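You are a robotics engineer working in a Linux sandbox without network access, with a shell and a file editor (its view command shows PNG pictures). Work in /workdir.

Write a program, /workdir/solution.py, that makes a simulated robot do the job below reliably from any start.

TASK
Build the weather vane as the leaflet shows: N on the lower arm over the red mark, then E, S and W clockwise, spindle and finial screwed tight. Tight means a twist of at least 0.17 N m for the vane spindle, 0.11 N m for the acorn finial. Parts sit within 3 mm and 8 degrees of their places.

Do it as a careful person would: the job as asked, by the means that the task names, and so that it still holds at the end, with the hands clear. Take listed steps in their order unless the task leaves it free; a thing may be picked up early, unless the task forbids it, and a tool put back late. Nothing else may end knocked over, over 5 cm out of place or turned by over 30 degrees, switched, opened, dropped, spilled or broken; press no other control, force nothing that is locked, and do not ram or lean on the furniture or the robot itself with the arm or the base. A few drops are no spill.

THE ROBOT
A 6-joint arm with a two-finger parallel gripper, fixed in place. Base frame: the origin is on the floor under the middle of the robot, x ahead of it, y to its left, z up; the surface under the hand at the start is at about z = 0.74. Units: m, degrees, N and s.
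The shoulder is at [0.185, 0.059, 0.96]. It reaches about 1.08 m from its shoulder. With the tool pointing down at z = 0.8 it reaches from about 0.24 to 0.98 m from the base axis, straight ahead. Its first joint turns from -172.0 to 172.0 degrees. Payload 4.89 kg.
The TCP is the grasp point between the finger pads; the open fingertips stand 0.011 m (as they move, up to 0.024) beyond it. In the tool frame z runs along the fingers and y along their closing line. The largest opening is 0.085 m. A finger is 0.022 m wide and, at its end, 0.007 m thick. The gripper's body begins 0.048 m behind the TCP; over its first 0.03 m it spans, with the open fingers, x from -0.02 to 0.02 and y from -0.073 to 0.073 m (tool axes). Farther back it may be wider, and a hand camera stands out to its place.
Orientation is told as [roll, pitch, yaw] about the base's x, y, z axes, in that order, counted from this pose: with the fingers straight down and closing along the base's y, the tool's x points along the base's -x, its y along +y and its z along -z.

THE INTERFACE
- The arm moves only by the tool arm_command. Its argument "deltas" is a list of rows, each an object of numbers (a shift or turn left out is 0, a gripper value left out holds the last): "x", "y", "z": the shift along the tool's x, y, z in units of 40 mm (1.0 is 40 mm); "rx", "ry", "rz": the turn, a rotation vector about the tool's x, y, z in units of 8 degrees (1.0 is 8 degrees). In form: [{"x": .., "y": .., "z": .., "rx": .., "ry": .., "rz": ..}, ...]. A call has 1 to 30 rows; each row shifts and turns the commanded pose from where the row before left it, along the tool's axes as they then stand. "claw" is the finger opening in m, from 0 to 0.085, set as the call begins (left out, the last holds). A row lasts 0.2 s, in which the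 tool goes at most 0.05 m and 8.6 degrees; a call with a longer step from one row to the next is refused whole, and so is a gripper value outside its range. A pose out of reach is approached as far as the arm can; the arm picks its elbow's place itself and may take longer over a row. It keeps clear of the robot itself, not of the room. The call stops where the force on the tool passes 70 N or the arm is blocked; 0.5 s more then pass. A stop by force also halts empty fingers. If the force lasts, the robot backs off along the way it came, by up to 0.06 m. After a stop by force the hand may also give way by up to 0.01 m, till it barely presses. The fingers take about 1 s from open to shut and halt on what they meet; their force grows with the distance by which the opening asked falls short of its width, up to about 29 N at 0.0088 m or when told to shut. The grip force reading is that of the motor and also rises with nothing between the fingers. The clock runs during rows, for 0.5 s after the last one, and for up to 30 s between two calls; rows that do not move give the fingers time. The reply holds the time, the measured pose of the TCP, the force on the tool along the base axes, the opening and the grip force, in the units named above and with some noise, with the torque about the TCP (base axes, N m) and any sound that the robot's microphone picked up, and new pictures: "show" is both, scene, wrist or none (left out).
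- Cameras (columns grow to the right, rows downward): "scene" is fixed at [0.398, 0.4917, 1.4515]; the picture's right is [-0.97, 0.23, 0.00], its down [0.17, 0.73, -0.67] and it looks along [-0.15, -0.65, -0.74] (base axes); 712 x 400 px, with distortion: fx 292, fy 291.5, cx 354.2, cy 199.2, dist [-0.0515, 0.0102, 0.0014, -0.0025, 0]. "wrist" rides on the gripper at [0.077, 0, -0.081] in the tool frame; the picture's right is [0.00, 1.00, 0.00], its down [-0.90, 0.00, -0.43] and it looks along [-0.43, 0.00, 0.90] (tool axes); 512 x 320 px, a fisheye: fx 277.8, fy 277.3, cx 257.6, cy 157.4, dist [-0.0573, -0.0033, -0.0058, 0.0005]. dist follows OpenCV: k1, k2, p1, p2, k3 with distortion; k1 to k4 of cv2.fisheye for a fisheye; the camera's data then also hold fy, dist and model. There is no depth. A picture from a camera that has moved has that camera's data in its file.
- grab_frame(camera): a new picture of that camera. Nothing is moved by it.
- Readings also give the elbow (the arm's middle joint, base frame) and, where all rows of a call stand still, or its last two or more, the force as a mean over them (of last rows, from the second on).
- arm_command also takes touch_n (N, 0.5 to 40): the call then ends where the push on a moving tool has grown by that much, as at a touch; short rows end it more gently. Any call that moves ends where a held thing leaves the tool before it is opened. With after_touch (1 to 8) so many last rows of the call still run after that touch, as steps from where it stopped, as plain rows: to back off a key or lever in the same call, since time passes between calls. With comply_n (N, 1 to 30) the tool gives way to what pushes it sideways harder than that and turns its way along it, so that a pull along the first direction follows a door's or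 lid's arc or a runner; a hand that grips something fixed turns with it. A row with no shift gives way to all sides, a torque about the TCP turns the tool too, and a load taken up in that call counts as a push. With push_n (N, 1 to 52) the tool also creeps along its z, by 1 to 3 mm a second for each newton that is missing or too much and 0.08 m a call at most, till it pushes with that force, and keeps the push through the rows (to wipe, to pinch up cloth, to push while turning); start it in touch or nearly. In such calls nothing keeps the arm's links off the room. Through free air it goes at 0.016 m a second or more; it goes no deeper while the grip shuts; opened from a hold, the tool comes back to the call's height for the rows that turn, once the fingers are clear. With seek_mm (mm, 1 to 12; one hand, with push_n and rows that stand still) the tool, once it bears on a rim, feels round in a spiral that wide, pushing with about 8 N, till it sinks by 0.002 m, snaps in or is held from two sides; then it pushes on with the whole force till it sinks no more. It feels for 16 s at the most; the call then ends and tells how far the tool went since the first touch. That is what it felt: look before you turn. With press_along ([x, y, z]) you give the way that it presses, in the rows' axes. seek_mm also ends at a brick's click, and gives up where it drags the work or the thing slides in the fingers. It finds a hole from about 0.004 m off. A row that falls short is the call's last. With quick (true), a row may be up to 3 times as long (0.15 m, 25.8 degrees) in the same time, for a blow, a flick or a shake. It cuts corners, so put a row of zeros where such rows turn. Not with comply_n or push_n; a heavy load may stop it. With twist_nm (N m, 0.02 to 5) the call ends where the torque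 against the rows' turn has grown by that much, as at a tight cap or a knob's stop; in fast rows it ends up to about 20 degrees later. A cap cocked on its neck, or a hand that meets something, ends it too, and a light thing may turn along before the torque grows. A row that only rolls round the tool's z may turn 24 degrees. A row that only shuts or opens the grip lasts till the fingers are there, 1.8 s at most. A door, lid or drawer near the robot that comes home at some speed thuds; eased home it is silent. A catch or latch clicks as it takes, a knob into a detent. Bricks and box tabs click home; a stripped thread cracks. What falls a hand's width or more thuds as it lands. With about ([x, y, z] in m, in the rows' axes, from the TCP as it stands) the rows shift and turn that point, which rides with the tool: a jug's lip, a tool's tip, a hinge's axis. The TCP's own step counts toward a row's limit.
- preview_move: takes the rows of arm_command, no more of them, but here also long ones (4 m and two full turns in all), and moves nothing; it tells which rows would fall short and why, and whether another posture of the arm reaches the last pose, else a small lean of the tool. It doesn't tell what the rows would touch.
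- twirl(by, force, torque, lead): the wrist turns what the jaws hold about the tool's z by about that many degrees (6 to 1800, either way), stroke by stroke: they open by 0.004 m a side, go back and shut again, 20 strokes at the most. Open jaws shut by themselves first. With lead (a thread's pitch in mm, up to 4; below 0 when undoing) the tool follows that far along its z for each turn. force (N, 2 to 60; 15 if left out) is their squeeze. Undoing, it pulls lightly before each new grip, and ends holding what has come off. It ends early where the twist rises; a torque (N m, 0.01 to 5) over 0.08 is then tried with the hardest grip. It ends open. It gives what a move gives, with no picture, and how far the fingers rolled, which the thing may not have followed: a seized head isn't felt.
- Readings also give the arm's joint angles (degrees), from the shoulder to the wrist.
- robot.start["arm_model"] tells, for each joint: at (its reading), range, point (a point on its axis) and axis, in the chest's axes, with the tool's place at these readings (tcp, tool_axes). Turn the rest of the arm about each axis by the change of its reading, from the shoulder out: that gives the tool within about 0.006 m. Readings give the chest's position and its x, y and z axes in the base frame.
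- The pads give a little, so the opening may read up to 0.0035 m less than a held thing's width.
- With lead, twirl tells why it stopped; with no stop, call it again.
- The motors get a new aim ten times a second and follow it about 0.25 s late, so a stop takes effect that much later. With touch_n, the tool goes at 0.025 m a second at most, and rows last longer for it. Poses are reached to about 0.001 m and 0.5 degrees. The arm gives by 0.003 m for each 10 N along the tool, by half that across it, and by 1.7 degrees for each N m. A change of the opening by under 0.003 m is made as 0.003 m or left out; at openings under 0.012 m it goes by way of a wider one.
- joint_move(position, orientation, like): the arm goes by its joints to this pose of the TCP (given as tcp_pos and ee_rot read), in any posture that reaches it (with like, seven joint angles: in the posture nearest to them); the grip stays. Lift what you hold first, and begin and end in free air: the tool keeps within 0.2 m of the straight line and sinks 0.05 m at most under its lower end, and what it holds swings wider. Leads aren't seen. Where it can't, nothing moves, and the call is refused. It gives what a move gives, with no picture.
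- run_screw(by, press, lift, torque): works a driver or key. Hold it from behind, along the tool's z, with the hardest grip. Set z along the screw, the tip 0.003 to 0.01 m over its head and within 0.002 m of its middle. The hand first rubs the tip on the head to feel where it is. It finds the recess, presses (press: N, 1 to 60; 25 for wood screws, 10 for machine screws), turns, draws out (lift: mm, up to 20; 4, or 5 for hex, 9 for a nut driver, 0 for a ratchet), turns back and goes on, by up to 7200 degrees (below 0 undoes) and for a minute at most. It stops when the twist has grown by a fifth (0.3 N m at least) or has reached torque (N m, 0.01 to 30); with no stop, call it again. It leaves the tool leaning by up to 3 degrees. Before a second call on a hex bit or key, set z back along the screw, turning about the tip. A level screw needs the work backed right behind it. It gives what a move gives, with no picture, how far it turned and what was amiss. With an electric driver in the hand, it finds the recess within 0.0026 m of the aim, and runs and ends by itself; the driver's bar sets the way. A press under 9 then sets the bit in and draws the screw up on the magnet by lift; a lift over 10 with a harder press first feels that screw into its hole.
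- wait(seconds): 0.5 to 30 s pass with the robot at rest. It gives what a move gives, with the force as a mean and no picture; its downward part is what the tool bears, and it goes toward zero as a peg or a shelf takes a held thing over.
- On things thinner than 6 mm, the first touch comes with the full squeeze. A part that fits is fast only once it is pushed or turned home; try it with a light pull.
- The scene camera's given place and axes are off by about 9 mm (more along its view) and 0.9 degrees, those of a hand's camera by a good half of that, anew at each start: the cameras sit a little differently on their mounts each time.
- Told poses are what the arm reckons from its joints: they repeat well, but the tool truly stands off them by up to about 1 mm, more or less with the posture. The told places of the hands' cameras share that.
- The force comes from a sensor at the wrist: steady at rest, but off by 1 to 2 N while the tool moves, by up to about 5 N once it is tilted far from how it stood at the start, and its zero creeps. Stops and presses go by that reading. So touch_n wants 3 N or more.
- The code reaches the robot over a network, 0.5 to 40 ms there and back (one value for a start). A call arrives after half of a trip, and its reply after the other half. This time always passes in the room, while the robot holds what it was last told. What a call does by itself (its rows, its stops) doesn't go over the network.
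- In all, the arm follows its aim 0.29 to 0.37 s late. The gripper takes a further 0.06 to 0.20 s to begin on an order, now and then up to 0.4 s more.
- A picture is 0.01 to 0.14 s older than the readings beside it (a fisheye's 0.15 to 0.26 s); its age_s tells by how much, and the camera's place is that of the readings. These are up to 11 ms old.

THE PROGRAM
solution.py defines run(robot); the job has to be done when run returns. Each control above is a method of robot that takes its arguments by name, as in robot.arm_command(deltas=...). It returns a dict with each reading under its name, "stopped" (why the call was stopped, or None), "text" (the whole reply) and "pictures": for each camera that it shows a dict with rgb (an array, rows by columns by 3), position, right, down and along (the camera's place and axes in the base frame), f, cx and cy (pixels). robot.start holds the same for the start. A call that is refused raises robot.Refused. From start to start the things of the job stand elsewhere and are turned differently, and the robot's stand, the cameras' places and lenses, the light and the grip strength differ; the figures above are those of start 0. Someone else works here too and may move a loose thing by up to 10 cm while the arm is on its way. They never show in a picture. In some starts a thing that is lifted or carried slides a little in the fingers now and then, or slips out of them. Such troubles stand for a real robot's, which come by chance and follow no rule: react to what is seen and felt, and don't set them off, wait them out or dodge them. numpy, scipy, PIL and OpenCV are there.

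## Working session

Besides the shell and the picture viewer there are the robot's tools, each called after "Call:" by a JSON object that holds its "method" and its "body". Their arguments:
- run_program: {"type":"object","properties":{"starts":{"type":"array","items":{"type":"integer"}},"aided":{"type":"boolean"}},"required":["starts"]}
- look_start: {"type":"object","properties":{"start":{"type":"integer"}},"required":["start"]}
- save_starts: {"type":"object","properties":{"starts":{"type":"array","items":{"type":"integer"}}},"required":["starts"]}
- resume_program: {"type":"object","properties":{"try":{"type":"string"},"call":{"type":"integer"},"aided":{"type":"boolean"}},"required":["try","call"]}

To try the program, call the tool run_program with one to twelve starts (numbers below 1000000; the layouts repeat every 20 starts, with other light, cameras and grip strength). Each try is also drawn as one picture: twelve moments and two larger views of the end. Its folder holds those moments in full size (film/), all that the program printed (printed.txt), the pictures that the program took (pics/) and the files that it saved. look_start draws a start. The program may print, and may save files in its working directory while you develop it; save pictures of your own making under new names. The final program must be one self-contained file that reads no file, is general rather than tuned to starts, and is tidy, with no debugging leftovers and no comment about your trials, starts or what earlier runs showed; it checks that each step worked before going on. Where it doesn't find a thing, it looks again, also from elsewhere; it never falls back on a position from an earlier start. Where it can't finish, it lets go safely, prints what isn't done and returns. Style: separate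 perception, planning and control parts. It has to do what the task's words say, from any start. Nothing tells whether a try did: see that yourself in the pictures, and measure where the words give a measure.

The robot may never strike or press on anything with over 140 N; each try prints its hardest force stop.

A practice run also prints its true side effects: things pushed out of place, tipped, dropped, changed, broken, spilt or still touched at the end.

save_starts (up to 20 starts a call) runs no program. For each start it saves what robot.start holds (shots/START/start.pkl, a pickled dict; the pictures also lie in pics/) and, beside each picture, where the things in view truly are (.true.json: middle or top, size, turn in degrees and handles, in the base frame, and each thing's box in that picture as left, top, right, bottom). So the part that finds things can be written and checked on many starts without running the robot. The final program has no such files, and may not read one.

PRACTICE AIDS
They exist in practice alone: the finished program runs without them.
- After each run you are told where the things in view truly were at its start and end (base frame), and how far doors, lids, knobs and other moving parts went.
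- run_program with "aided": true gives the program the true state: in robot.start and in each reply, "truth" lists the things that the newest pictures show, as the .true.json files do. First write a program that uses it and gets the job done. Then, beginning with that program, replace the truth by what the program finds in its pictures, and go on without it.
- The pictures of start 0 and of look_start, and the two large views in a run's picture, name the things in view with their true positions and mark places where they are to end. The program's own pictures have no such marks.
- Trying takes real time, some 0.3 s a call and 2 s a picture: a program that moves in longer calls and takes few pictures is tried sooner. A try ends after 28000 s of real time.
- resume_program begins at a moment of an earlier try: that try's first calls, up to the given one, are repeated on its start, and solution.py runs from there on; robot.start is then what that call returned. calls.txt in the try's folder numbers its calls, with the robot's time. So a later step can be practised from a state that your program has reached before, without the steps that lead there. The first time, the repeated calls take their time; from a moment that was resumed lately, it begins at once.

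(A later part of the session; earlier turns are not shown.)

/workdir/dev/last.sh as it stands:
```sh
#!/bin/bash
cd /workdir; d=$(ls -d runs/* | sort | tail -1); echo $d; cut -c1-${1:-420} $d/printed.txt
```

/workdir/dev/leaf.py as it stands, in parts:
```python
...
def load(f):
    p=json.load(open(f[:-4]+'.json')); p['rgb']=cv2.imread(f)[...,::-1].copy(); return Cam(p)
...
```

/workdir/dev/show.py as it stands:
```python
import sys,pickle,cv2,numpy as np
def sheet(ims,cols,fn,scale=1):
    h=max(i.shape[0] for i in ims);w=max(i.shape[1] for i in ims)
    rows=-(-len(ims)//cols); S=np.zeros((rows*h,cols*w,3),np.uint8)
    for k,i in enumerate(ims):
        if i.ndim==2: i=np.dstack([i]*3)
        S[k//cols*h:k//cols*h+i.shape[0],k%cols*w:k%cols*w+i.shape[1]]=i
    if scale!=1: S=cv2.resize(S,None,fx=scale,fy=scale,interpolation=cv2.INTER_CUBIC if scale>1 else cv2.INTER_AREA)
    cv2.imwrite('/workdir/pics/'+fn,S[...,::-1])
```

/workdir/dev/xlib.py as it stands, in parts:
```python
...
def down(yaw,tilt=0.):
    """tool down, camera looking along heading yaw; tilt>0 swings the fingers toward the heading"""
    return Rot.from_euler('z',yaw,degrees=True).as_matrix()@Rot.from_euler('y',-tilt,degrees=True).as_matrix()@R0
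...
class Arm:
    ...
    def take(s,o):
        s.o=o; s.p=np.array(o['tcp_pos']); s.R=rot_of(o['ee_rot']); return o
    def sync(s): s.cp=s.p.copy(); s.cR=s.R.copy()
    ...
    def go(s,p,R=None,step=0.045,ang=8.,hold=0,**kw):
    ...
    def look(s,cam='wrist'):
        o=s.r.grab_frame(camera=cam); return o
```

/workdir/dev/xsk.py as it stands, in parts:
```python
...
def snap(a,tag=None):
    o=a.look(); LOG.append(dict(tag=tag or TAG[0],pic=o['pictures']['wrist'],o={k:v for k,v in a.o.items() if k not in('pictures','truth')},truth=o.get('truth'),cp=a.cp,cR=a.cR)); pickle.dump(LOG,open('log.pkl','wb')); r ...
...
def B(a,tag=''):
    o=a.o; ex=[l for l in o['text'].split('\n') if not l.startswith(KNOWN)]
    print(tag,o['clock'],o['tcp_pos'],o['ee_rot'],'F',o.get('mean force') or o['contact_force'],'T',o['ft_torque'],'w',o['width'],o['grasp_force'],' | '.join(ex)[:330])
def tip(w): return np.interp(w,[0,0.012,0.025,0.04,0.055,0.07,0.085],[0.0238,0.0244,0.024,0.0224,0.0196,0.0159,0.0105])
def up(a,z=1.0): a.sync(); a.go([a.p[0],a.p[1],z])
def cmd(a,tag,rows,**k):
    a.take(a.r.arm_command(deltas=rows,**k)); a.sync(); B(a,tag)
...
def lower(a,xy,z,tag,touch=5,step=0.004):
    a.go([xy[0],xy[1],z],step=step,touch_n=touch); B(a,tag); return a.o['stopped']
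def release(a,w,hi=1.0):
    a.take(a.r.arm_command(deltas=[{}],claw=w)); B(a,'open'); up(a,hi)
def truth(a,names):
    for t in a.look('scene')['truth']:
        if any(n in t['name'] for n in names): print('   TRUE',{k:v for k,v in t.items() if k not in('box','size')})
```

Call:
{"method": "run_program", "body": {"starts": [4]}}

```text
start 4: the program ran to its end; ended at 127 s after 144 calls; force stops 0; side effects: none; picture: runs/007_start4/film.png
truly, at the start (base frame, m): vane foot middle [0.452, -0.38, 0.803], turned 143.0 degrees; iron skirt middle [0.415, -0.23, 0.751], turned -148.0 degrees; large copper ball middle [0.31, -0.434, 0.761], turned -63.0 degrees; wide brass collar middle [0.22, -0.439, 0.748], turned -163.0 degrees; compass arm middle [0.764, -0.064, 0.75], turned -129.0 degrees; compass arm middle [0.867, -0.214, 0.757], turned -21.0 degrees; iron washer middle [0.621, -0.36, 0.744], turned -65.0 degrees; small copper ball middle [0.279, -0.329, 0.754], turned 133.0 degrees; small brass ring middle [0.147, -0.654, 0.744], turned 139.0 degrees; vane arrow middle [0.499, -0.541, 0.769], turned 40.0 degrees; small brass ring middle [0.382, -0.288, 0.744], turned -60.0 degrees; east letter middle [0.651, -0.01, 0.78], turned -135.0 degrees; north letter middle [0.602, -0.059, 0.78], turned -135.0 degrees; west letter middle [0.552, -0.108, 0.78], turned -135.0 degrees; south letter middle [0.503, -0.158, 0.78], turned -135.0 degrees; vane spindle middle [0.217, -0.614, 0.794], turned -155.0 degrees
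truly, at the end (base frame, m): vane foot middle [0.452, -0.38, 0.803], turned 143.0 degrees; iron skirt middle [0.415, -0.23, 0.751], turned -148.0 degrees; large copper ball middle [0.31, -0.434, 0.761], turned -63.0 degrees; wide brass collar middle [0.22, -0.439, 0.748], turned -163.0 degrees; compass arm middle [0.764, -0.064, 0.75], turned -129.0 degrees; compass arm middle [0.867, -0.214, 0.757], turned -21.0 degrees; iron washer middle [0.621, -0.36, 0.744], turned -65.0 degrees; small copper ball middle [0.279, -0.329, 0.754], turned 133.0 degrees; small brass ring middle [0.147, -0.654, 0.744], turned 139.0 degrees; vane arrow middle [0.499, -0.541, 0.769], turned 40.0 degrees; small brass ring middle [0.382, -0.288, 0.744], turned -60.0 degrees; east letter middle [0.651, -0.01, 0.78], turned -135.0 degrees; north letter middle [0.602, -0.059, 0.78], turned -135.0 degrees; west letter middle [0.552, -0.108, 0.78], turned -135.0 degrees; south letter middle [0.503, -0.158, 0.78], turned -135.0 degrees; vane spindle middle [0.217, -0.614, 0.794], turned -155.0 degrees
, (1.3, -0.6, -0.2), (1.3, -0.6, -0.2), (1.3, -0.6, -0.2), (1.3, -0.6, -0.2), (0.1, 0.1, 0.0), (0.1, 0.1, 0.0), (0.1, 0.1, 0.0), (0.1, 0.1, 0.0)]
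y [(0.0, 0.0, 0.0), (0.0, 0.0, 0.0), (0.0, 0.0, 0.0), (0.0, 0.0, 0.0), (-0.4, 0.9, 0.0), (-0.4, 0.9, 0.0), (-0.4, 0.9, 0.0), (-0.4, 0.9, 0.0), (-0.4, 0.9, 0.0), (-0.5, 1.8, -0.2), (-0.5, 1.8, -0.2), (-0.5, 1.8, -0.2), (-0.5, 1.8, -0.2), (-0.5, 1.8, -0.2), (-0.5, 1.8, -0.2), (-0.2, 0.8, 0.1), (-0.2, 0.8, 0.1), (-0.2, 0.8, 0.1), (-0.2, 0.8, 0.1), (-0.2, 0.8, 0.1), (0.1, -0.1, -0.2), (0.1, 0.0, -0.3), (0.1, 0.0, -0.3), (0.1, 0.0, -0.3)]
z [(0.0, 0.0, 0.0), (0.0, 0.0, 0.0), (0.0, 0.0, 0.0), (-0.1, -0.1, 1.2), (-0.1, -0.1, 1.2), (-0.1, -0.1, 1.2), (-0.1, -0.1, 1.2), (-0.1, -0.3, 2.2), (-0.2, -0.4, 2.2), (-0.2, -0.4, 2.2), (-0.2, -0.4, 2.2), (-0.2, -0.4, 2.2), (-0.2, -0.4, 2.2), (-0.2, -0.4, 2.2), (-0.2, -0.4, 2.2), (-0.2, -0.4, 2.2), (-0.2, -0.4, 2.2), (-0.1, -0.1, 1.0), (-0.1, -0.1, 1.1), (-0.1, -0.1, 1.1), (-0.1, -0.1, 1.1), (-0.1, -0.1, 1.1), (-0.3, -0.1, 0.1), (-0.3, -0.1, 0.1)]
[-45.2, -45.2, -45.2, -45.2, -45.2, -45.7, -45.7, -45.7, -45.7, -45.7, -45.7, -45.7, -45.7, -45.7, -45.7, -45.7, -45.2, -45.2, -45.2, -45.2]
[((-0.9, -0.3, 0.1), 0.45), ((0.2, 0.3, 0.0), 0.12), ((0.2, 0.3, 0.1), 0.12), ((0.2, 0.3, 0.0), 0.12), ((0.5, -0.5, 0.0), 0.4)]
[((-0.2, 0.2, 0.0), 0.43), ((-0.2, 0.0, -0.1), 0.42), ((0.2, -0.8, 0.3), 0.4), ((-0.1, 0.0, 0.1), 0.36), ((-0.1, 0.1, -1.0), 0.39)]
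[((-0.2, 0.1, 0.4), 0.43), ((-0.2, 0.2, 0.3), 0.17), ((-0.2, 0.2, 0.4), 0.17), ((1.3, -0.4, -0.7), 0.42), ((-0.3, 0.3, 0.2), 0.42)]
[((-0.2, -0.9, -0.1), 0.26), ((-0.1, 1.0, -0.5), 0.34), ((0.5, -0.2, 0.6), 0.26), ((-0.3, -0.4, -0.5), 0.49), ((-0.1, 0.8, 0.2), 0.46)]
[((0.2, -0.5, 0.4), 0.32), ((-0.3, 0.3, -0.7), 0.25), ((0.4, -0.8, 0.5), 0.5), ((-0.3, 0.2, -0.5), 0.23), ((-0.2, 0.2, 0.7), 0.23)]
[((-0.2, 0.1, 0.2), 0.31), ((0.7, 0.5, -0.1), 0.53), ((0.5, -1.0, -0.1), 0.29), ((-0.3, 0.0, -0.0), 0.44), ((-0.2, -0.3, -0.1), 0.59)]
[((0.5, 0.5, -0.2), 0.36), ((-0.4, -0.1, -0.1), 0.45), ((-0.4, -0.1, -0.2), 0.16), ((0.5, 0.5, 0.9), 0.12), ((-0.4, 0.1, -0.1), 0.12)]
[((-0.1, -0.5, -0.7), 0.47), ((0.2, -0.4, 1.0), 0.2), ((-0.5, 0.7, 0.1), 0.44), ((1.0, -0.1, -1.2), 0.17), ((0.1, -0.5, 0.1), 0.2)]
[((-0.4, 0.5, 0.5), 0.15), ((-0.0, 0.5, 0.5), 0.1), ((0.1, -0.1, -0.8), 0.54), ((0.7, -0.5, 0.5), 0.1), ((-1.0, 0.3, 0.3), 0.1)]
[((-0.1, 0.0, -0.5), 0.38), ((0.1, -0.5, -0.2), 0.4), ((-0.3, 0.7, 0.1), 0.31), ((0.3, -0.6, 0.3), 0.35), ((-0.3, 0.3, 0.3), 0.5)]
```

```bash
cd /workdir; cat >> dev/xsk.py <<'E'
def settle(a,p,R=None,tol=0.0004,n=6):
    R=a.cR if R is None else R; p=np.array(p,float)
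    for k in range(n):
        e=a.p-p
        if np.hypot(*e[:2])<tol and abs(e[2])<0.0007 and np.degrees(Rot.from_matrix(a.R@R.T).magnitude())<0.45: break
        a.sync(); a.go(p,R)
    a.cp=p; a.cR=R
def pick(a,c,yaw,w,tipz,hi=1.0,extra=0.016):
    R=down(yaw); wo=min(0.085,w+extra)
    a.go([c[0],c[1],hi],R,claw=wo); a.sync()
    p=np.array([c[0],c[1],Z+tipz+tip(w)])
    a.go(p+[0,0,0.03],R); a.sync(); a.go(p,R,step=0.015,hold=1); settle(a,p,R); B(a,'at')
    a.take(a.r.arm_command(deltas=[{}],claw=0.0)); B(a,'shut'); zg=a.p[2]-Z
    a.go([c[0],c[1],a.cp[2]+0.03],step=0.015); a.go([c[0],c[1],hi],hold=2); B(a,'lifted'); snap(a,'held')
    assert a.o['width']>0.002
    return zg
def where(a,name,k=0):
    return [t for t in a.look('scene')['truth']+a.look()['truth'] if name in t['name']][k]
def thread(a,name,q,zg,top,seat,yaw,w,hi=1.0,tries=2,seek=3):
    R=down(yaw); a.go([*q,hi],R); a.sync(); p=[*q,Z+zg+top+0.004]; a.go(p,R,hold=1); settle(a,p,R); B(a,'over'); snap(a,'over')
    for k in range(tries+1):
        s=lower(a,q,Z+zg+seat-0.002,'lower'); print('   bottom at',a.p[2]-Z-zg)
        if a.p[2]-Z-zg<seat+0.002 or k==tries: break
        cmd(a,'seek',[{}]*3,push_n=8,seek_mm=seek); q=a.p[:2].copy(); print('   bottom at',a.p[2]-Z-zg)
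        if a.p[2]-Z-zg<seat+0.002: break
    snap(a,'down')
E
cat > dev/x4.py <<'E'
def run(robot):
    a=Arm(robot); up(a)
    P=np.array([0.452,-0.380])
    for name,c,yaw,w,tz,seat,off in (('skirt',(0.415,-0.23),0,0.052,0.001,0.011,0),('large',(0.31,-0.434),-45,0.048,0.012,0.033,0.00),('collar',(0.22,-0.439),-45,0.029,0.002,0.075,0.002)):
        print('==',name); zg=pick(a,c,yaw,w,tz)
        thread(a,name,P+[off,0],zg,0.125,seat,-45,w,tries=2 if name=='collar' else 0)
        release(a,w+0.016); truth(a,[name,'foot'])
    P=np.array(where(a,'foot')['centre'][:2])
    for name,c,yaw,seat,pyaw,off in (('arm',(0.764,-0.064),51,0.09,-37,0),):
        print('==',name); zg=pick(a,c,yaw,0.022,0.0015)
        thread(a,name,P+[off,0],zg,0.125,seat,pyaw,0.022)
        release(a,0.04); truth(a,[name,'foot'])
E
cat dev/xlib.py dev/xsk.py dev/x4.py > solution.py
```

```text
(no output)
```

Call:
{"method": "run_program", "body": {"starts": [4], "aided": true}}

```text
start 4: the program ran to its end; ended at 141 s after 106 calls; force stops 0; side effects: none; picture: runs/008_start4/film.png
truly, at the start (base frame, m): vane foot middle [0.452, -0.38, 0.803], turned 143.0 degrees; iron skirt middle [0.415, -0.23, 0.751], turned -148.0 degrees; large copper ball middle [0.31, -0.434, 0.761], turned -63.0 degrees; wide brass collar middle [0.22, -0.439, 0.748], turned -163.0 degrees; compass arm middle [0.764, -0.064, 0.75], turned -129.0 degrees; compass arm middle [0.867, -0.214, 0.757], turned -21.0 degrees; iron washer middle [0.621, -0.36, 0.744], turned -65.0 degrees; small copper ball middle [0.279, -0.329, 0.754], turned 133.0 degrees; small brass ring middle [0.147, -0.654, 0.744], turned 139.0 degrees; vane arrow middle [0.499, -0.541, 0.769], turned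 40.0 degrees; small brass ring middle [0.382, -0.288, 0.744], turned -60.0 degrees; east letter middle [0.651, -0.01, 0.78], turned -135.0 degrees; north letter middle [0.602, -0.059, 0.78], turned -135.0 degrees; west letter middle [0.552, -0.108, 0.78], turned -135.0 degrees; south letter middle [0.503, -0.158, 0.78], turned -135.0 degrees; vane spindle middle [0.217, -0.614, 0.794], turned -155.0 degrees
truly, at the end (base frame, m): vane foot middle [0.449, -0.38, 0.803], turned 142.0 degrees; iron skirt middle [0.45, -0.38, 0.763], turned 173.0 degrees; wide brass collar middle [0.449, -0.381, 0.782], turned -172.0 degrees; compass arm middle [0.449, -0.38, 0.842], turned 142.0 degrees; compass arm middle [0.867, -0.214, 0.757], turned -21.0 degrees; iron washer middle [0.621, -0.36, 0.744], turned -65.0 degrees; small copper ball middle [0.279, -0.329, 0.754], turned 133.0 degrees; small brass ring middle [0.147, -0.654, 0.744], turned 139.0 degrees; vane arrow middle [0.499, -0.541, 0.769], turned 40.0 degrees; small brass ring middle [0.382, -0.288, 0.744], turned -60.0 degrees; east letter middle [0.651, -0.01, 0.78], turned -135.0 degrees; north letter middle [0.602, -0.059, 0.78], turned -135.0 degrees; west letter middle [0.552, -0.108, 0.78], turned -135.0 degrees; south letter middle [0.503, -0.158, 0.78], turned -135.0 degrees; vane spindle middle [0.217, -0.614, 0.794], turned -155.0 degrees; acorn finial middle [0.227, -0.536, 0.752], turned -172.0 degrees
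.07, -0.01] w 0.0288 42.6 
over 76.8 [0.4538, -0.3798, 0.8946] [-0.1, 0.2, -45.0] F [0.5, -0.1, 0.2] T [0.01, 0.08, 0.0] w 0.0288 41.6 
lower 79.1 [0.4532, -0.3793, 0.871] [-0.1, 0.2, -45.0] F [0.3, 0.0, -0.3] T [0.0, 0.05, 0.0] w 0.0288 42.2 stopped in row 9: the force on the tool changed by as much as was asked; the commanded pose now lies on the row's line, as far along as the tool got
   bottom at 0.10519999999999996
seek 101.9 [0.448, -0.3795, 0.8172] [0.0, -0.3, -45.7] F [0.22, 0.42, 5.91] T [0.03, 0.14, 0.11] w 0.0288 41.8 the tool went since the first touch: [-0.0051, 0.0003, 0.0]
   bottom at 0.0514
open 104.0 [0.448, -0.3794, 0.8172] [0.1, -0.3, -45.7] F [0.16, 0.23, 0.53] T [-0.03, 0.01, 0.01] w 0.0451 0.0 
   TRUE {'name': 'vane foot', 'centre': [0.449, -0.379, 0.803], 'yaw': 142.0, 'tilt': 0, 'foot_top_z': [0.74, 0.865]}
   TRUE {'name': 'wide brass collar', 'centre': [0.449, -0.38, 0.782], 'yaw': -172.0, 'tilt': 0, 'foot_top_z': [0.774, 0.789]}
== arm
at 115.1 [0.7641, -0.0643, 0.7658] [-0.3, 0.0, 51.1] F [0.2, 0.1, 0.2] T [-0.02, 0.03, -0.01] w 0.0384 0.2 
shut 116.5 [0.7648, -0.0639, 0.7657] [-0.3, 0.0, 51.2] F [0.39, 0.36, 0.05] T [-0.12, 0.04, 0.02] w 0.0221 41.7 
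lifted 119.8 [0.7638, -0.0634, 0.9997] [-0.2, 0.0, 51.2] F [0.05, -0.21, -2.52] T [0.04, 0.05, 0.01] w 0.0221 41.8 
over 129.2 [0.4489, -0.3796, 0.8937] [-0.2, 0.0, -36.9] F [0.5, -0.4, -2.4] T [0.04, 0.08, 0.03] w 0.0221 41.4 
lower 131.5 [0.4493, -0.3798, 0.8716] [-0.2, -0.2, -36.9] F [0.2, 0.6, -3.6] T [-0.1, 0.04, 0.03] w 0.0221 41.8 stopped in row 9: the force on the tool changed by as much as was asked; the commanded pose now lies on the row's line, as far along as the tool got
   bottom at 0.1059
seek 138.4 [0.4498, -0.381, 0.8576] [0.0, 0.4, -37.6] F [1.21, -1.72, 2.95] T [-0.11, 0.07, -0.01] w 0.0221 41.8 the tool went since the first touch: [0.0003, -0.0011, 0.0] | stopped in row 3: it sank and bears again, or is held from two sides; the commanded pose is now the measured one
   bottom at 0.09189999999999998
open 139.6 [0.4498, -0.3809, 0.8576] [0.0, 0.3, -37.6] F [0.49, -0.15, 0.2] T [-0.08, 0.08, 0.01] w 0.0396 0.2 
   TRUE {'name': 'vane foot', 'centre': [0.449, -0.38, 0.803], 'yaw': 142.0, 'tilt': 0, 'foot_top_z': [0.74, 0.865]}
   TRUE {'name': 'compass arm', 'centre': [0.449, -0.38, 0.842], 'yaw': 142.0, 'tilt': 0, 'foot_top_z': [0.832, 0.852]}
   TRUE {'name': 'compass arm', 'centre': [0.867, -0.214, 0.757], 'yaw': -21.0, 'tilt': 9, 'foot_top_z': [0.74, 0.774]}
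```

```bash
/workdir/dev/last.sh 330 | sed 's/; the commanded.*//' | head -32
```

```text
runs/008_start4
== skirt
at 11.2 [0.415, -0.2293, 0.7611] [0.0, 0.0, 0.4] F [0.0, 0.0, 0.6] T [0.0, 0.01, 0.0] w 0.0684 0.0 
shut 13.2 [0.415, -0.2293, 0.7613] [0.0, 0.0, 0.4] F [-0.58, 0.21, 2.55] T [0.07, 0.01, 0.02] w 0.0511 40.7 
lifted 16.4 [0.4136, -0.2294, 0.9997] [0.0, 0.0, 0.4] F [-0.09, 0.76, -1.29] T [-0.01, 0.07, 0.0] w 0.0511 40.8 
over 21.3 [0.4522, -0.3802, 0.8906] [0.3, 0.0, -45.2] F [0.4, 0.8, -1.3] T [-0.13, 0.07, 0.01] w 0.0511 40.8 
lower 26.0 [0.4524, -0.38, 0.8172] [0.3, 0.0, -45.2] F [-0.4, 1.2, 2.1] T [-0.15, 0.03, 0.0] w 0.0511 41.2 stopped in row 21: the force on the tool changed by as much as was asked
   bottom at 0.05590000000000006
open 27.2 [0.4524, -0.38, 0.8172] [0.3, 0.0, -45.2] F [0.57, 0.82, 1.11] T [-0.13, 0.08, 0.0] w 0.0684 0.1 
   TRUE {'name': 'vane foot', 'centre': [0.452, -0.38, 0.803], 'yaw': 143.0, 'tilt': 0, 'foot_top_z': [0.74, 0.865]}
   TRUE {'name': 'iron skirt', 'centre': [0.453, -0.38, 0.763], 'yaw': 173.0, 'tilt': 0, 'foot_top_z': [0.752, 0.774]}
== large
at 38.0 [0.31, -0.4337, 0.7735] [-0.4, 0.1, -45.3] F [0.7, 0.7, 0.6] T [-0.1, 0.09, 0.02] w 0.0643 0.2 
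shut 40.0 [0.3099, -0.4339, 0.7737] [-0.4, 0.1, -45.2] F [0.67, 0.59, 0.83] T [-0.13, 0.09, 0.0] w 0.0475 41.1 
lifted 42.6 [0.31, -0.4324, 0.9995] [-0.7, -0.2, -45.2] F [0.8, 0.4, -0.1] T [-0.04, 0.09, -0.01] w 0.0043 1.0 heard: thud | stopped in row 6: the held thing left the tool
over 50.5 [0.4522, -0.3799, 0.9027] [0.3, -0.5, -44.8] F [0.5, 0.6, 0.8] T [-0.09, 0.07, 0.02] w 0.0 33.5 
lower 52.1 [0.4522, -0.3802, 0.8895] [0.3, -0.5, -44.8] F [0.4, 0.3, 1.9] T [-0.05, 0.08, 0.0] w 0.0 33.7 stopped in row 5: the force on the tool changed by as much as was asked
   bottom at 0.1157999999999999
open 53.8 [0.4523, -0.38, 0.8895] [0.3, -0.5, -45.0] F [0.61, 0.01, 1.22] T [0.05, 0.09, 0.01] w 0.0641 0.0 
   TRUE {'name': 'vane foot', 'centre': [0.452, -0.38, 0.803], 'yaw': 143.0, 'tilt': 0, 'foot_top_z': [0.74, 0.865]}
== collar
at 64.7 [0.2193, -0.439, 0.7656] [0.4, -0.1, -45.0] F [0.3, 0.2, 0.7] T [-0.03, 0.05, 0.01] w 0.0451 0.0 
shut 66.1 [0.2194, -0.4389, 0.7658] [0.4, 0.0, -45.0] F [0.41, 0.44, 0.94] T [-0.07, 0.07, 0.01] w 0.0288 42.1 
lifted 69.3 [0.219, -0.4401, 1.0007] [0.4, 0.0, -45.0] F [0.53, 1.02, 0.15] T [-0.11, 0.07, -0.01] w 0.0288 42.6 
over 76.8 [0.4538, -0.3798, 0.8946] [-0.1, 0.2, -45.0] F [0.5, -0.1, 0.2] T [0.01, 0.08, 0.0] w 0.0288 41.6 
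lower 79.1 [0.4532, -0.3793, 0.871] [-0.1, 0.2, -45.0] F [0.3, 0.0, -0.3] T [0.0, 0.05, 0.0] w 0.0288 42.2 stopped in row 9: the force on the tool changed by as much as was asked
   bottom at 0.10519999999999996
seek 101.9 [0.448, -0.3795, 0.8172] [0.0, -0.3, -45.7] F [0.22, 0.42, 5.91] T [0.03, 0.14, 0.11] w 0.0288 41.8 the tool went since the first touch: [-0.0051, 0.0003, 0.0]
   bottom at 0.0514
open 104.0 [0.448, -0.3794, 0.8172] [0.1, -0.3, -45.7] F [0.16, 0.23, 0.53] T [-0.03, 0.01, 0.01] w 0.0451 0.0 
   TRUE {'name': 'vane foot', 'centre': [0.449, -0.379, 0.803], 'yaw': 142.0, 'tilt': 0, 'foot_top_z': [0.74, 0.865]}
   TRUE {'name': 'wide brass collar', 'centre': [0.449, -0.38, 0.782], 'yaw': -172.0, 'tilt': 0, 'foot_top_z': [0.774, 0.789]}
```

```bash
cd /workdir; ls runs/008_start4/film; cd dev; python3 - <<'E'
from show import *
from xlib import *
L=pickle.load(open('../runs/008_start4/log.pkl','rb'))
print([l['tag'] for l in L])
L6=pickle.load(open('../runs/006_start4/log.pkl','rb'))
sheet([L[i]['pic']['rgb'][60:320,106:406] for i in (0,1,2,3,6,7,9,10,11)]+[L6[i]['pic']['rgb'][60:320,106:406] for i in (0,3,4)],4,'a.png',1.5)
E
```

```text
00_0s.png
01_13s.png
02_26s.png
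03_34s.png
04_46s.png
05_55s.png
06_71s.png
07_102s.png
08_106s.png
09_120s.png
10_138s.png
11_141s.png
['held', 'over', 'down', 'held', 'over', 'down', 'held', 'over', 'down', 'held', 'over', 'down']
```

View /workdir/pics/a.png

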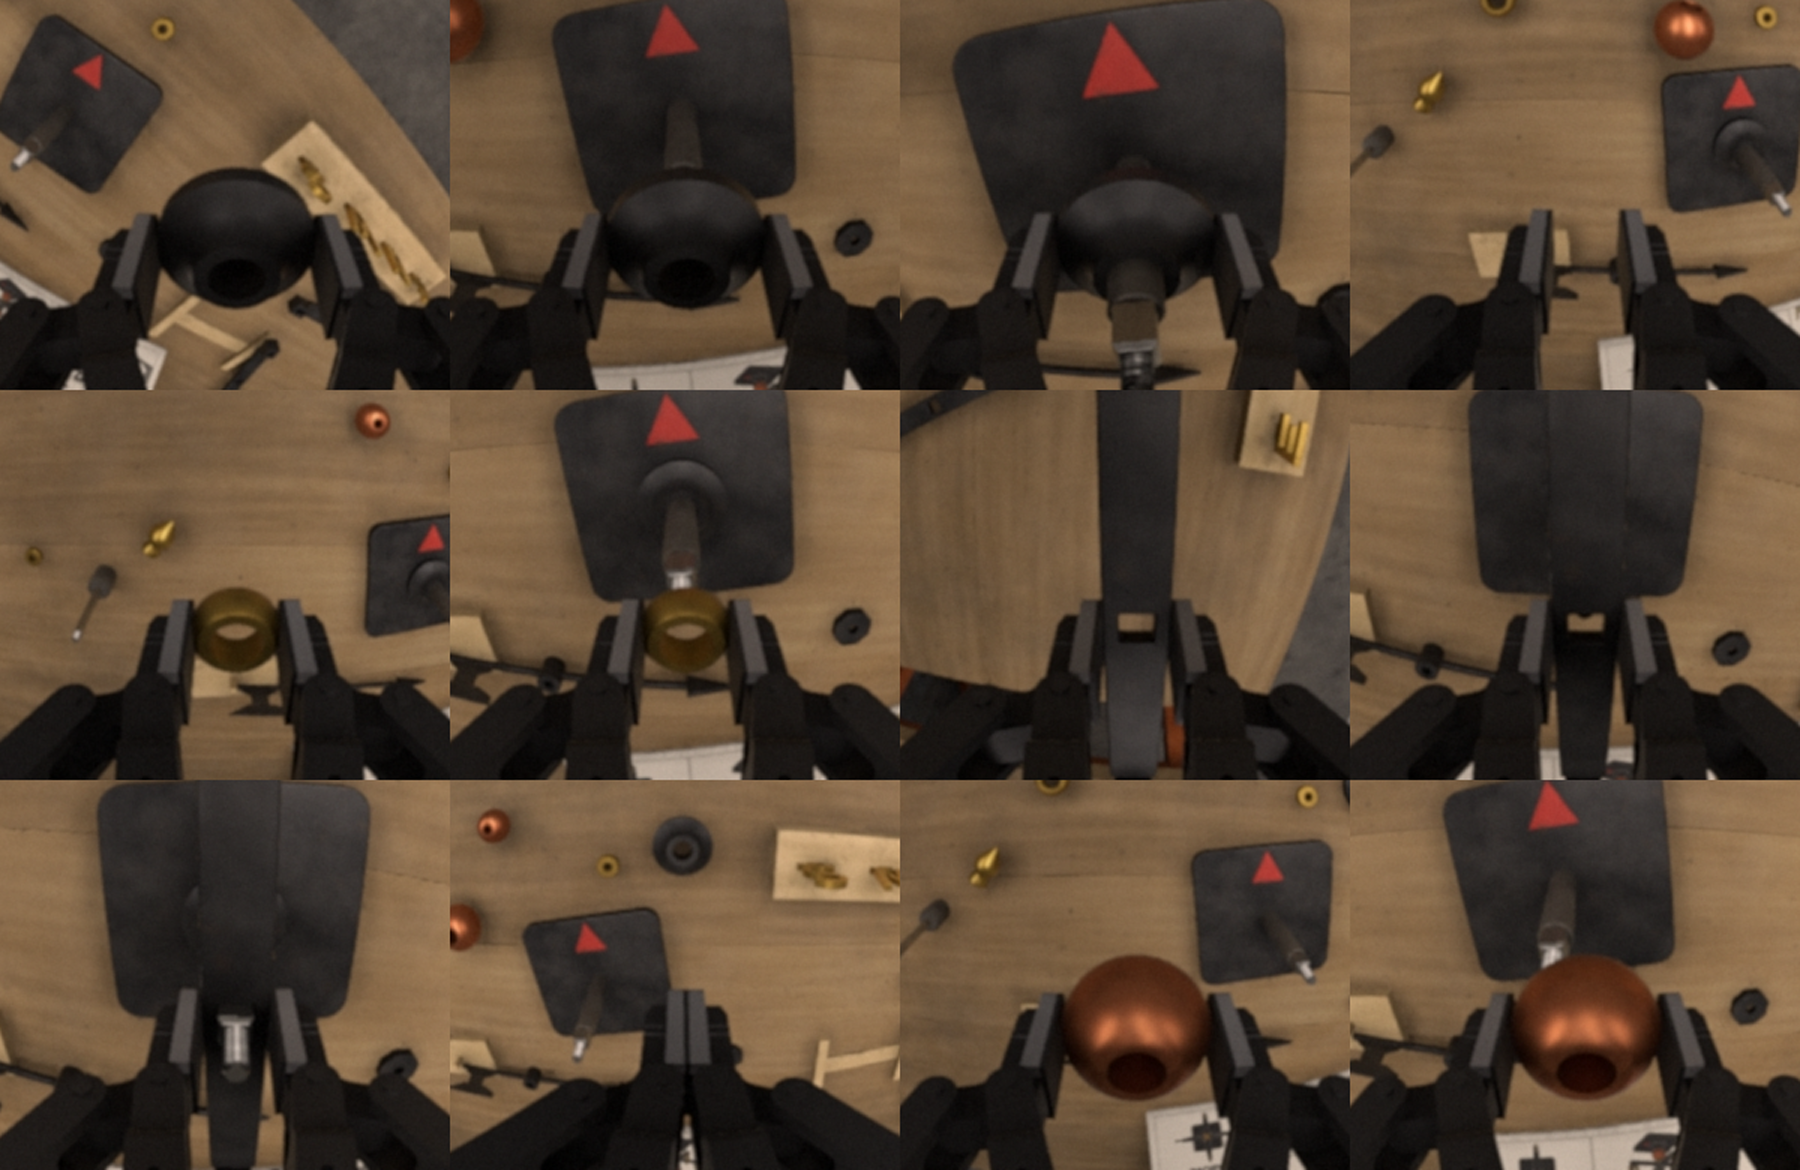

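View /workdir/runs/008_start4/film.png

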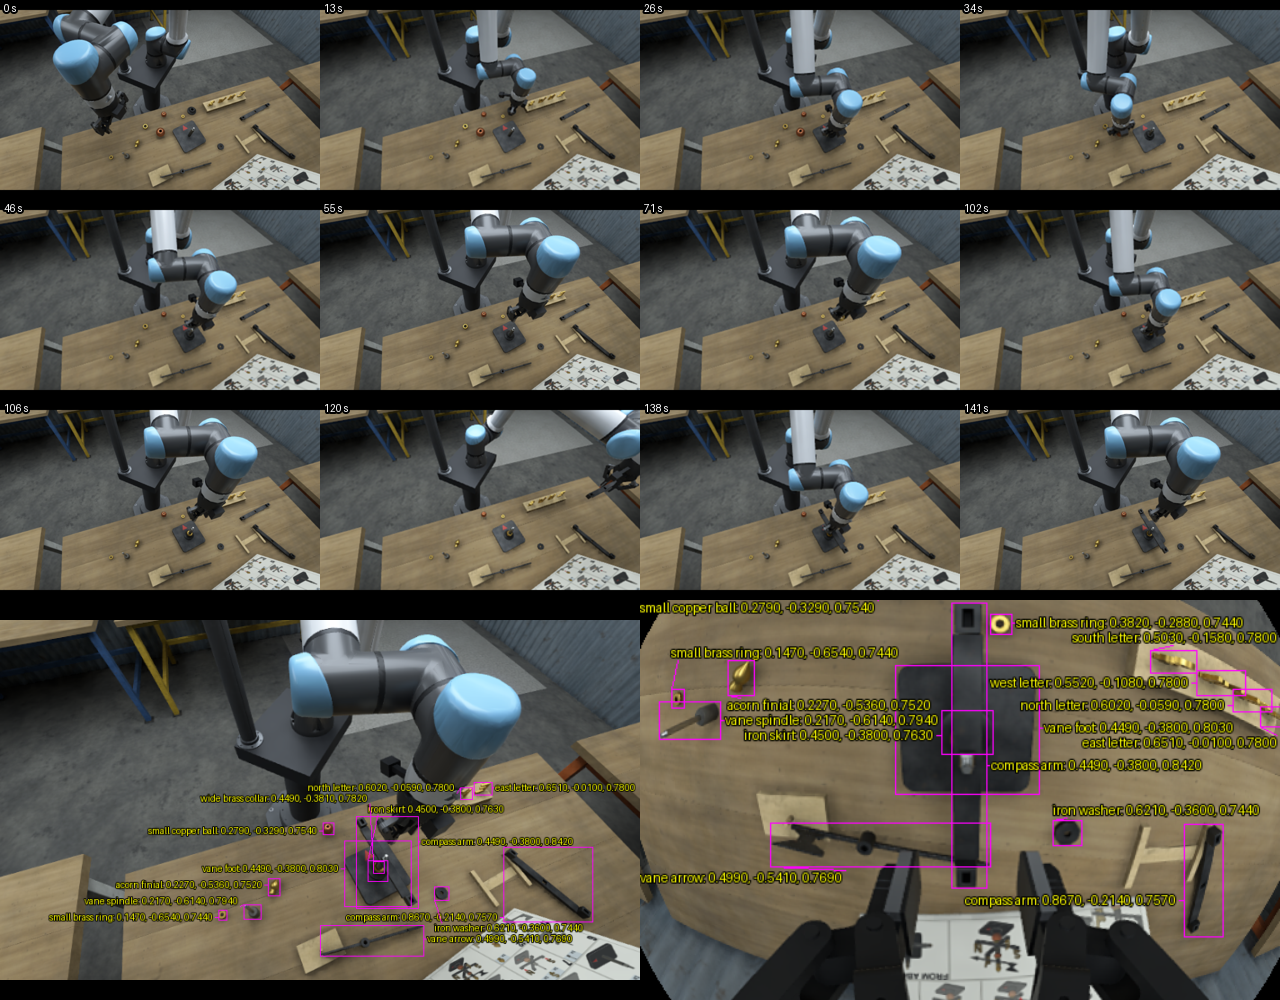

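```bash
cd /workdir; cat > dev/x4.py <<'E'
def run(robot):
    a=Arm(robot); up(a)
    P=np.array([0.449,-0.380])
    c=(0.867,-0.214); R=down(-21,-3)
    a.go([*c,1.0],R,claw=0.04); a.sync(); p=np.array([*c,Z+0.008+0.024]); a.go(p+[0,0,0.03],R); a.sync(); a.go(p,R,step=0.015,hold=1); settle(a,p,R); B(a,'at')
    cmd(a,'shut',[{}],claw=0.); up(a); B(a,'lifted'); snap(a,'held'); print(where(a,'compass',0),where(a,'compass',1))
    zg=0.0255
    thread(a,'arm',P,zg,0.125,0.100,52-180,0.022); release(a,0.04); truth(a,['arm','foot'])
    P=np.array(where(a,'foot')['centre'][:2])
    zg=pick(a,(0.621,-0.36),-45,0.032,0.001); thread(a,'washer',P,zg,0.125,0.108,-83,0.032); release(a,0.045); truth(a,['washer','foot'])
    P=np.array(where(a,'foot')['centre'][:2])
    zg=pick(a,(0.217,-0.614),-83,0.008,0.038,hi=1.02,extra=0.025)
    R=down(-83); a.go([*P,1.02],R); a.sync(); p=[*P,Z+zg+0.129]; a.go(p,R,hold=1); settle(a,p,R); B(a,'over'); snap(a,'over')
    lower(a,P,Z+zg+0.110,'lower',step=0.002); print('   bottom at',a.p[2]-Z-zg); truth(a,['spindle'])
    cmd(a,'push',[{}]*3,push_n=6); print('   bottom at',a.p[2]-Z-zg); truth(a,['spindle'])
    for k in range(3):
        a.take(robot.twirl(by=900,force=30,torque=0.2,lead=1.25)); a.sync(); B(a,'twirl'); print(a.o['text']); truth(a,['spindle','foot','arm'])
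    snap(a,'end'); up(a,1.05)
E
cat dev/xlib.py dev/xsk.py dev/x4.py > solution.py; tail -1 runs/008_start4/calls.txt
```

```text
106 141.1 s grab_frame
```

Call:
{"method": "resume_program", "body": {"try": "runs/008_start4", "call": 104, "aided": true}}

```text
start 4: the program ran to its end; ended at 413 s after 81 calls; force stops 0; side effects: none; picture: runs/009_start4/film.png
truly, at the start (base frame, m): vane foot middle [0.452, -0.38, 0.803], turned 143.0 degrees; iron skirt middle [0.415, -0.23, 0.751], turned -148.0 degrees; large copper ball middle [0.31, -0.434, 0.761], turned -63.0 degrees; wide brass collar middle [0.22, -0.439, 0.748], turned -163.0 degrees; compass arm middle [0.764, -0.064, 0.75], turned -129.0 degrees; compass arm middle [0.867, -0.214, 0.757], turned -21.0 degrees; iron washer middle [0.621, -0.36, 0.744], turned -65.0 degrees; small copper ball middle [0.279, -0.329, 0.754], turned 133.0 degrees; small brass ring middle [0.147, -0.654, 0.744], turned 139.0 degrees; vane arrow middle [0.499, -0.541, 0.769], turned 40.0 degrees; small brass ring middle [0.382, -0.288, 0.744], turned -60.0 degrees; east letter middle [0.651, -0.01, 0.78], turned -135.0 degrees; north letter middle [0.602, -0.059, 0.78], turned -135.0 degrees; west letter middle [0.552, -0.108, 0.78], turned -135.0 degrees; south letter middle [0.503, -0.158, 0.78], turned -135.0 degrees; vane spindle middle [0.217, -0.614, 0.794], turned -155.0 degrees
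truly, at the end (base frame, m): vane foot middle [0.447, -0.379, 0.803], turned 142.0 degrees; iron skirt middle [0.448, -0.379, 0.763], turned 172.0 degrees; wide brass collar middle [0.447, -0.379, 0.782], turned -172.0 degrees; compass arm middle [0.447, -0.379, 0.842], turned 142.0 degrees; compass arm middle [0.448, -0.379, 0.85], turned -129.0 degrees; iron washer middle [0.447, -0.378, 0.852], turned -104.0 degrees; small copper ball middle [0.279, -0.329, 0.754], turned 133.0 degrees; small brass ring middle [0.147, -0.654, 0.744], turned 139.0 degrees; vane arrow middle [0.499, -0.541, 0.769], turned 40.0 degrees; small brass ring middle [0.382, -0.288, 0.744], turned -60.0 degrees; east letter middle [0.651, -0.01, 0.78], turned -135.0 degrees; north letter middle [0.602, -0.059, 0.78], turned -135.0 degrees; west letter middle [0.552, -0.108, 0.78], turned -135.0 degrees; south letter middle [0.503, -0.158, 0.78], turned -135.0 degrees; vane spindle middle [0.447, -0.379, 0.909], turned -154.0 degrees; acorn finial middle [0.227, -0.536, 0.752], turned -172.0 degrees
0, 'foot_top_z': [0.74, 0.865]}
   TRUE {'name': 'compass arm', 'centre': [0.447, -0.379, 0.842], 'yaw': 142.0, 'tilt': 0, 'foot_top_z': [0.832, 0.852]}
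   TRUE {'name': 'compass arm', 'centre': [0.448, -0.379, 0.85], 'yaw': -128.0, 'tilt': 0, 'foot_top_z': [0.84, 0.86]}
   TRUE {'name': 'vane spindle', 'centre': [0.447, -0.379, 0.914], 'yaw': 24.0, 'tilt': 0, 'foot_top_z': [0.86, 0.967]}
twirl 349.2 [0.447, -0.3794, 0.9192] [-0.2, -0.1, -82.9] F [-0.06, 0.01, 0.88] T [-0.01, -0.01, 0.01] w 0.0139 0.1 fingers rolled: 900.0 | strokes: 7
clock: 349.2
tcp_pos: [0.447, -0.3794, 0.9192]
ee_rot: [-0.2, -0.1, -82.9]
contact_force: [0.1, 0.0, 1.0]
mean force: [-0.06, 0.01, 0.88]
ft_torque: [-0.01, -0.01, 0.01]
width: 0.0139
grasp_force: 0.1
joint angles: [-58.6, 13.1, 0.0, 109.8, 122.8, 90.2, 24.3]
elbow: [0.1159, -0.0779, 1.3739]
chest position: [-0.0001, -0.0, 0.96]
chest axes: [[1.0, 0.0, 0.0], [0.0, 1.0, 0.0], [0.0, 0.0, 1.0]]
fingers rolled: 900.0
strokes: 7
   TRUE {'name': 'vane foot', 'centre': [0.447, -0.379, 0.803], 'yaw': 142.0, 'tilt': 0, 'foot_top_z': [0.74, 0.865]}
   TRUE {'name': 'compass arm', 'centre': [0.447, -0.379, 0.842], 'yaw': 142.0, 'tilt': 0, 'foot_top_z': [0.832, 0.852]}
   TRUE {'name': 'compass arm', 'centre': [0.448, -0.379, 0.85], 'yaw': -128.0, 'tilt': 0, 'foot_top_z': [0.84, 0.86]}
   TRUE {'name': 'vane spindle', 'centre': [0.447, -0.379, 0.911], 'yaw': -157.0, 'tilt': 0, 'foot_top_z': [0.857, 0.964]}
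twirl 411.7 [0.4468, -0.3794, 0.9186] [0.0, 0.5, -116.0] F [0.22, 0.13, 0.4] T [-0.02, 0.01, 0.0] w 0.0139 0.1 fingers rolled: 573.0 | strokes: 8
clock: 411.7
tcp_pos: [0.4468, -0.3794, 0.9186]
ee_rot: [0.0, 0.5, -116.0]
contact_force: [0.2, 0.0, 0.2]
mean force: [0.22, 0.13, 0.4]
ft_torque: [-0.02, 0.01, 0.0]
width: 0.0139
grasp_force: 0.1
joint angles: [-58.9, 13.1, 0.0, 109.7, 122.6, 89.6, 57.1]
elbow: [0.116, -0.079, 1.3739]
chest position: [-0.0001, -0.0, 0.96]
chest axes: [[1.0, 0.0, 0.0], [0.0, 1.0, 0.0], [0.0, 0.0, 1.0]]
fingers rolled: 573.0
strokes: 8
   TRUE {'name': 'vane foot', 'centre': [0.447, -0.379, 0.803], 'yaw': 142.0, 'tilt': 0, 'foot_top_z': [0.74, 0.865]}
   TRUE {'name': 'compass arm', 'centre': [0.447, -0.379, 0.842], 'yaw': 142.0, 'tilt': 0, 'foot_top_z': [0.832, 0.852]}
   TRUE {'name': 'compass arm', 'centre': [0.448, -0.379, 0.85], 'yaw': -129.0, 'tilt': 0, 'foot_top_z': [0.84, 0.86]}
   TRUE {'name': 'vane spindle', 'centre': [0.447, -0.379, 0.909], 'yaw': -154.0, 'tilt': 0, 'foot_top_z': [0.856, 0.963]}
```

```bash
/workdir/dev/last.sh 430 | sed 's/; the commanded.*//' | grep -v -E '^(clock|tcp_pos|ee_rot|contact|ft_t|width|grasp|joint|elbow|chest)'
```

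```text
runs/009_start4
at 146.6 [0.8668, -0.2139, 0.7726] [0.0, 2.9, -20.8] F [0.0, 0.4, 0.8] T [-0.08, 0.0, 0.04] w 0.0396 0.0 
shut 148.0 [0.8667, -0.2139, 0.7727] [0.0, 2.9, -20.9] F [0.04, 0.32, 1.23] T [-0.12, -0.07, -0.11] w 0.0223 41.7 
lifted 149.8 [0.8671, -0.2141, 0.9996] [0.0, 3.0, -20.8] F [0.6, 0.5, -3.8] T [-0.09, 0.08, 0.01] w 0.0223 41.7 
{'name': 'compass arm', 'centre': [0.449, -0.38, 0.842], 'size': [0.232, 0.022, 0.02], 'yaw': 142.0, 'tilt': 0, 'foot_top_z': [0.832, 0.852]} {'name': 'compass arm', 'centre': [0.868, -0.213, 0.984], 'size': [0.232, 0.022, 0.02], 'yaw': -21.0, 'tilt': 9, 'foot_top_z': [0.967, 1.001]}
over 159.7 [0.4491, -0.3796, 0.8941] [-0.1, -0.2, -128.1] F [1.1, 0.0, -3.0] T [-0.01, 0.15, 0.02] w 0.0223 42.0 
lower 161.8 [0.4496, -0.3803, 0.8723] [-0.1, -0.2, -128.1] F [0.6, 0.0, -2.5] T [-0.01, -0.03, 0.01] w 0.0223 42.4 stopped in row 8: the force on the tool changed by as much as was asked
   bottom at 0.10679999999999998
seek 174.4 [0.4476, -0.3781, 0.8653] [1.2, -0.1, -128.2] F [1.05, 0.85, 4.56] T [0.08, 0.18, 0.01] w 0.0221 41.9 the tool went since the first touch: [-0.0021, 0.002, -0.0019] | stopped in row 3: it sank and bears again, or is held from two sides
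   bottom at 0.09979999999999997
open 176.0 [0.4475, -0.3781, 0.8654] [1.2, -0.1, -128.2] F [0.65, -0.2, -0.16] T [0.0, 0.1, 0.02] w 0.0396 0.0 
   TRUE {'name': 'vane foot', 'centre': [0.447, -0.379, 0.803], 'yaw': 142.0, 'tilt': 0, 'foot_top_z': [0.74, 0.865]}
   TRUE {'name': 'compass arm', 'centre': [0.447, -0.379, 0.842], 'yaw': 142.0, 'tilt': 0, 'foot_top_z': [0.832, 0.852]}
   TRUE {'name': 'compass arm', 'centre': [0.448, -0.379, 0.85], 'yaw': -128.0, 'tilt': 0, 'foot_top_z': [0.84, 0.86]}
at 188.1 [0.6215, -0.3604, 0.7636] [-0.4, 0.1, -44.9] F [0.1, 0.1, 0.3] T [-0.01, 0.02, 0.03] w 0.0475 0.1 
shut 189.6 [0.621, -0.3599, 0.7637] [-0.4, 0.1, -44.9] F [0.49, -0.01, 0.44] T [0.02, 0.08, 0.01] w 0.0319 41.4 
lifted 192.8 [0.622, -0.36, 0.9996] [-0.2, 0.2, -44.9] F [0.11, 0.21, 0.38] T [0.02, 0.07, 0.0] w 0.0319 41.7 
over 200.8 [0.4469, -0.3781, 0.893] [-0.3, -0.2, -82.9] F [0.3, -0.3, -0.3] T [0.04, 0.04, 0.02] w 0.0319 41.3 
lower 202.9 [0.4469, -0.3789, 0.8715] [-0.3, -0.2, -82.9] F [0.4, -0.6, 0.9] T [0.05, 0.05, 0.03] w 0.0319 41.6 stopped in row 6: the force on the tool changed by as much as was asked
   bottom at 0.1078
open 204.2 [0.4469, -0.3789, 0.8715] [-0.3, -0.2, -82.9] F [0.25, -0.23, 0.72] T [0.02, 0.07, 0.04] w 0.0451 0.0 
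   TRUE {'name': 'vane foot', 'centre': [0.447, -0.379, 0.803], 'yaw': 142.0, 'tilt': 0, 'foot_top_z': [0.74, 0.865]}
   TRUE {'name': 'iron washer', 'centre': [0.447, -0.378, 0.852], 'yaw': -103.0, 'tilt': 0, 'foot_top_z': [0.848, 0.856]}
at 211.3 [0.217, -0.614, 0.8016] [-0.3, 0.1, -82.8] F [0.7, -0.4, 0.7] T [0.06, 0.1, 0.02] w 0.0331 0.1 
shut 212.7 [0.2169, -0.614, 0.8016] [-0.3, 0.1, -82.8] F [0.18, -0.44, 0.67] T [0.06, 0.08, 0.03] w 0.0079 41.7 
lifted 215.9 [0.2171, -0.6142, 1.02] [-0.3, 0.1, -82.8] F [0.05, 0.87, -0.55] T [-0.07, 0.0, 0.01] w 0.0079 41.7 
over 221.9 [0.4469, -0.379, 0.9303] [-0.2, -0.2, -83.3] F [0.3, 0.1, -1.3] T [-0.03, 0.03, 0.03] w 0.0079 42.6 
lower 223.4 [0.4472, -0.3788, 0.9254] [-0.2, -0.2, -83.3] F [0.2, 0.2, 1.2] T [-0.04, 0.02, 0.02] w 0.0079 41.9 stopped in row 5: the force on the tool changed by as much as was asked
   bottom at 0.12380000000000002
   TRUE {'name': 'vane spindle', 'centre': [0.447, -0.379, 0.917], 'yaw': -156.0, 'tilt': 0, 'foot_top_z': [0.863, 0.97]}
push 224.6 [0.4472, -0.3788, 0.9254] [-0.1, -0.2, -83.3] F [-0.19, 0.77, 4.36] T [0.01, 0.03, 0.02] w 0.0079 41.4 
   bottom at 0.12380000000000002
   TRUE {'name': 'vane spindle', 'centre': [0.447, -0.379, 0.917], 'yaw': -156.0, 'tilt': 0, 'foot_top_z': [0.863, 0.97]}
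twirl 286.7 [0.4472, -0.3791, 0.922] [-0.2, 0.1, -82.7] F [0.01, -0.12, 0.49] T [0.02, 0.01, 0.02] w 0.0139 0.0 fingers rolled: 900.0 | strokes: 7
mean force: [0.01, -0.12, 0.49]
fingers rolled: 900.0
strokes: 7
   TRUE {'name': 'vane foot', 'centre': [0.447, -0.379, 0.803], 'yaw': 142.0, 'tilt': 0, 'foot_top_z': [0.74, 0.865]}
   TRUE {'name': 'compass arm', 'centre': [0.447, -0.379, 0.842], 'yaw': 142.0, 'tilt': 0, 'foot_top_z': [0.832, 0.852]}
   TRUE {'name': 'compass arm', 'centre': [0.448, -0.379, 0.85], 'yaw': -128.0, 'tilt': 0, 'foot_top_z': [0.84, 0.86]}
   TRUE {'name': 'vane spindle', 'centre': [0.447, -0.379, 0.914], 'yaw': 24.0, 'tilt': 0, 'foot_top_z': [0.86, 0.967]}
twirl 349.2 [0.447, -0.3794, 0.9192] [-0.2, -0.1, -82.9] F [-0.06, 0.01, 0.88] T [-0.01, -0.01, 0.01] w 0.0139 0.1 fingers rolled: 900.0 | strokes: 7
mean force: [-0.06, 0.01, 0.88]
fingers rolled: 900.0
strokes: 7
   TRUE {'name': 'vane foot', 'centre': [0.447, -0.379, 0.803], 'yaw': 142.0, 'tilt': 0, 'foot_top_z': [0.74, 0.865]}
   TRUE {'name': 'compass arm', 'centre': [0.447, -0.379, 0.842], 'yaw': 142.0, 'tilt': 0, 'foot_top_z': [0.832, 0.852]}
   TRUE {'name': 'compass arm', 'centre': [0.448, -0.379, 0.85], 'yaw': -128.0, 'tilt': 0, 'foot_top_z': [0.84, 0.86]}
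   TRUE {'name': 'vane spindle', 'centre': [0.447, -0.379, 0.911], 'yaw': -157.0, 'tilt': 0, 'foot_top_z': [0.857, 0.964]}
twirl 411.7 [0.4468, -0.3794, 0.9186] [0.0, 0.5, -116.0] F [0.22, 0.13, 0.4] T [-0.02, 0.01, 0.0] w 0.0139 0.1 fingers rolled: 573.0 | strokes: 8
mean force: [0.22, 0.13, 0.4]
fingers rolled: 573.0
strokes: 8
   TRUE {'name': 'vane foot', 'centre': [0.447, -0.379, 0.803], 'yaw': 142.0, 'tilt': 0, 'foot_top_z': [0.74, 0.865]}
   TRUE {'name': 'compass arm', 'centre': [0.447, -0.379, 0.842], 'yaw': 142.0, 'tilt': 0, 'foot_top_z': [0.832, 0.852]}
   TRUE {'name': 'compass arm', 'centre': [0.448, -0.379, 0.85], 'yaw': -129.0, 'tilt': 0, 'foot_top_z': [0.84, 0.86]}
   TRUE {'name': 'vane spindle', 'centre': [0.447, -0.379, 0.909], 'yaw': -154.0, 'tilt': 0, 'foot_top_z': [0.856, 0.963]}
```

```bash
cd /workdir; tail -8 runs/009_start4/calls.txt; cat > dev/x4.py <<'E'
def tz(a):
    return a.o['ft_torque'][2]
def sweep(a,n,step):
    out=[]
    for i in range(n):
        a.take(a.r.arm_command(deltas=[{'rz':step/8},{},{}])); out.append((a.o['ee_rot'][2],tz(a)))
    print(out); a.sync()
def run(robot):
    a=Arm(robot); print({k:v for k,v in robot.start.items() if k not in('pictures','truth','text','arm_model')})
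    cmd(a,'shut',[{}],claw=0.)
    print([a.take(robot.wait(seconds=0.5))['ft_torque'] for i in range(5)])
    sweep(a,14,3); truth(a,['spindle','foot','arm'])
    sweep(a,20,-4); truth(a,['spindle','foot','arm'])
    sweep(a,30,3); truth(a,['spindle','foot','arm'])
    cmd(a,'open',[{}],claw=0.02); up(a,1.05)
E
cat dev/xlib.py dev/xsk.py dev/x4.py > solution.py
```

```text
178 286.7 s twirl
179 286.7 s grab_frame
180 349.2 s twirl
181 349.2 s grab_frame
182 411.7 s twirl
183 411.7 s grab_frame
184 411.7 s grab_frame
185 413.0 s arm_command
```

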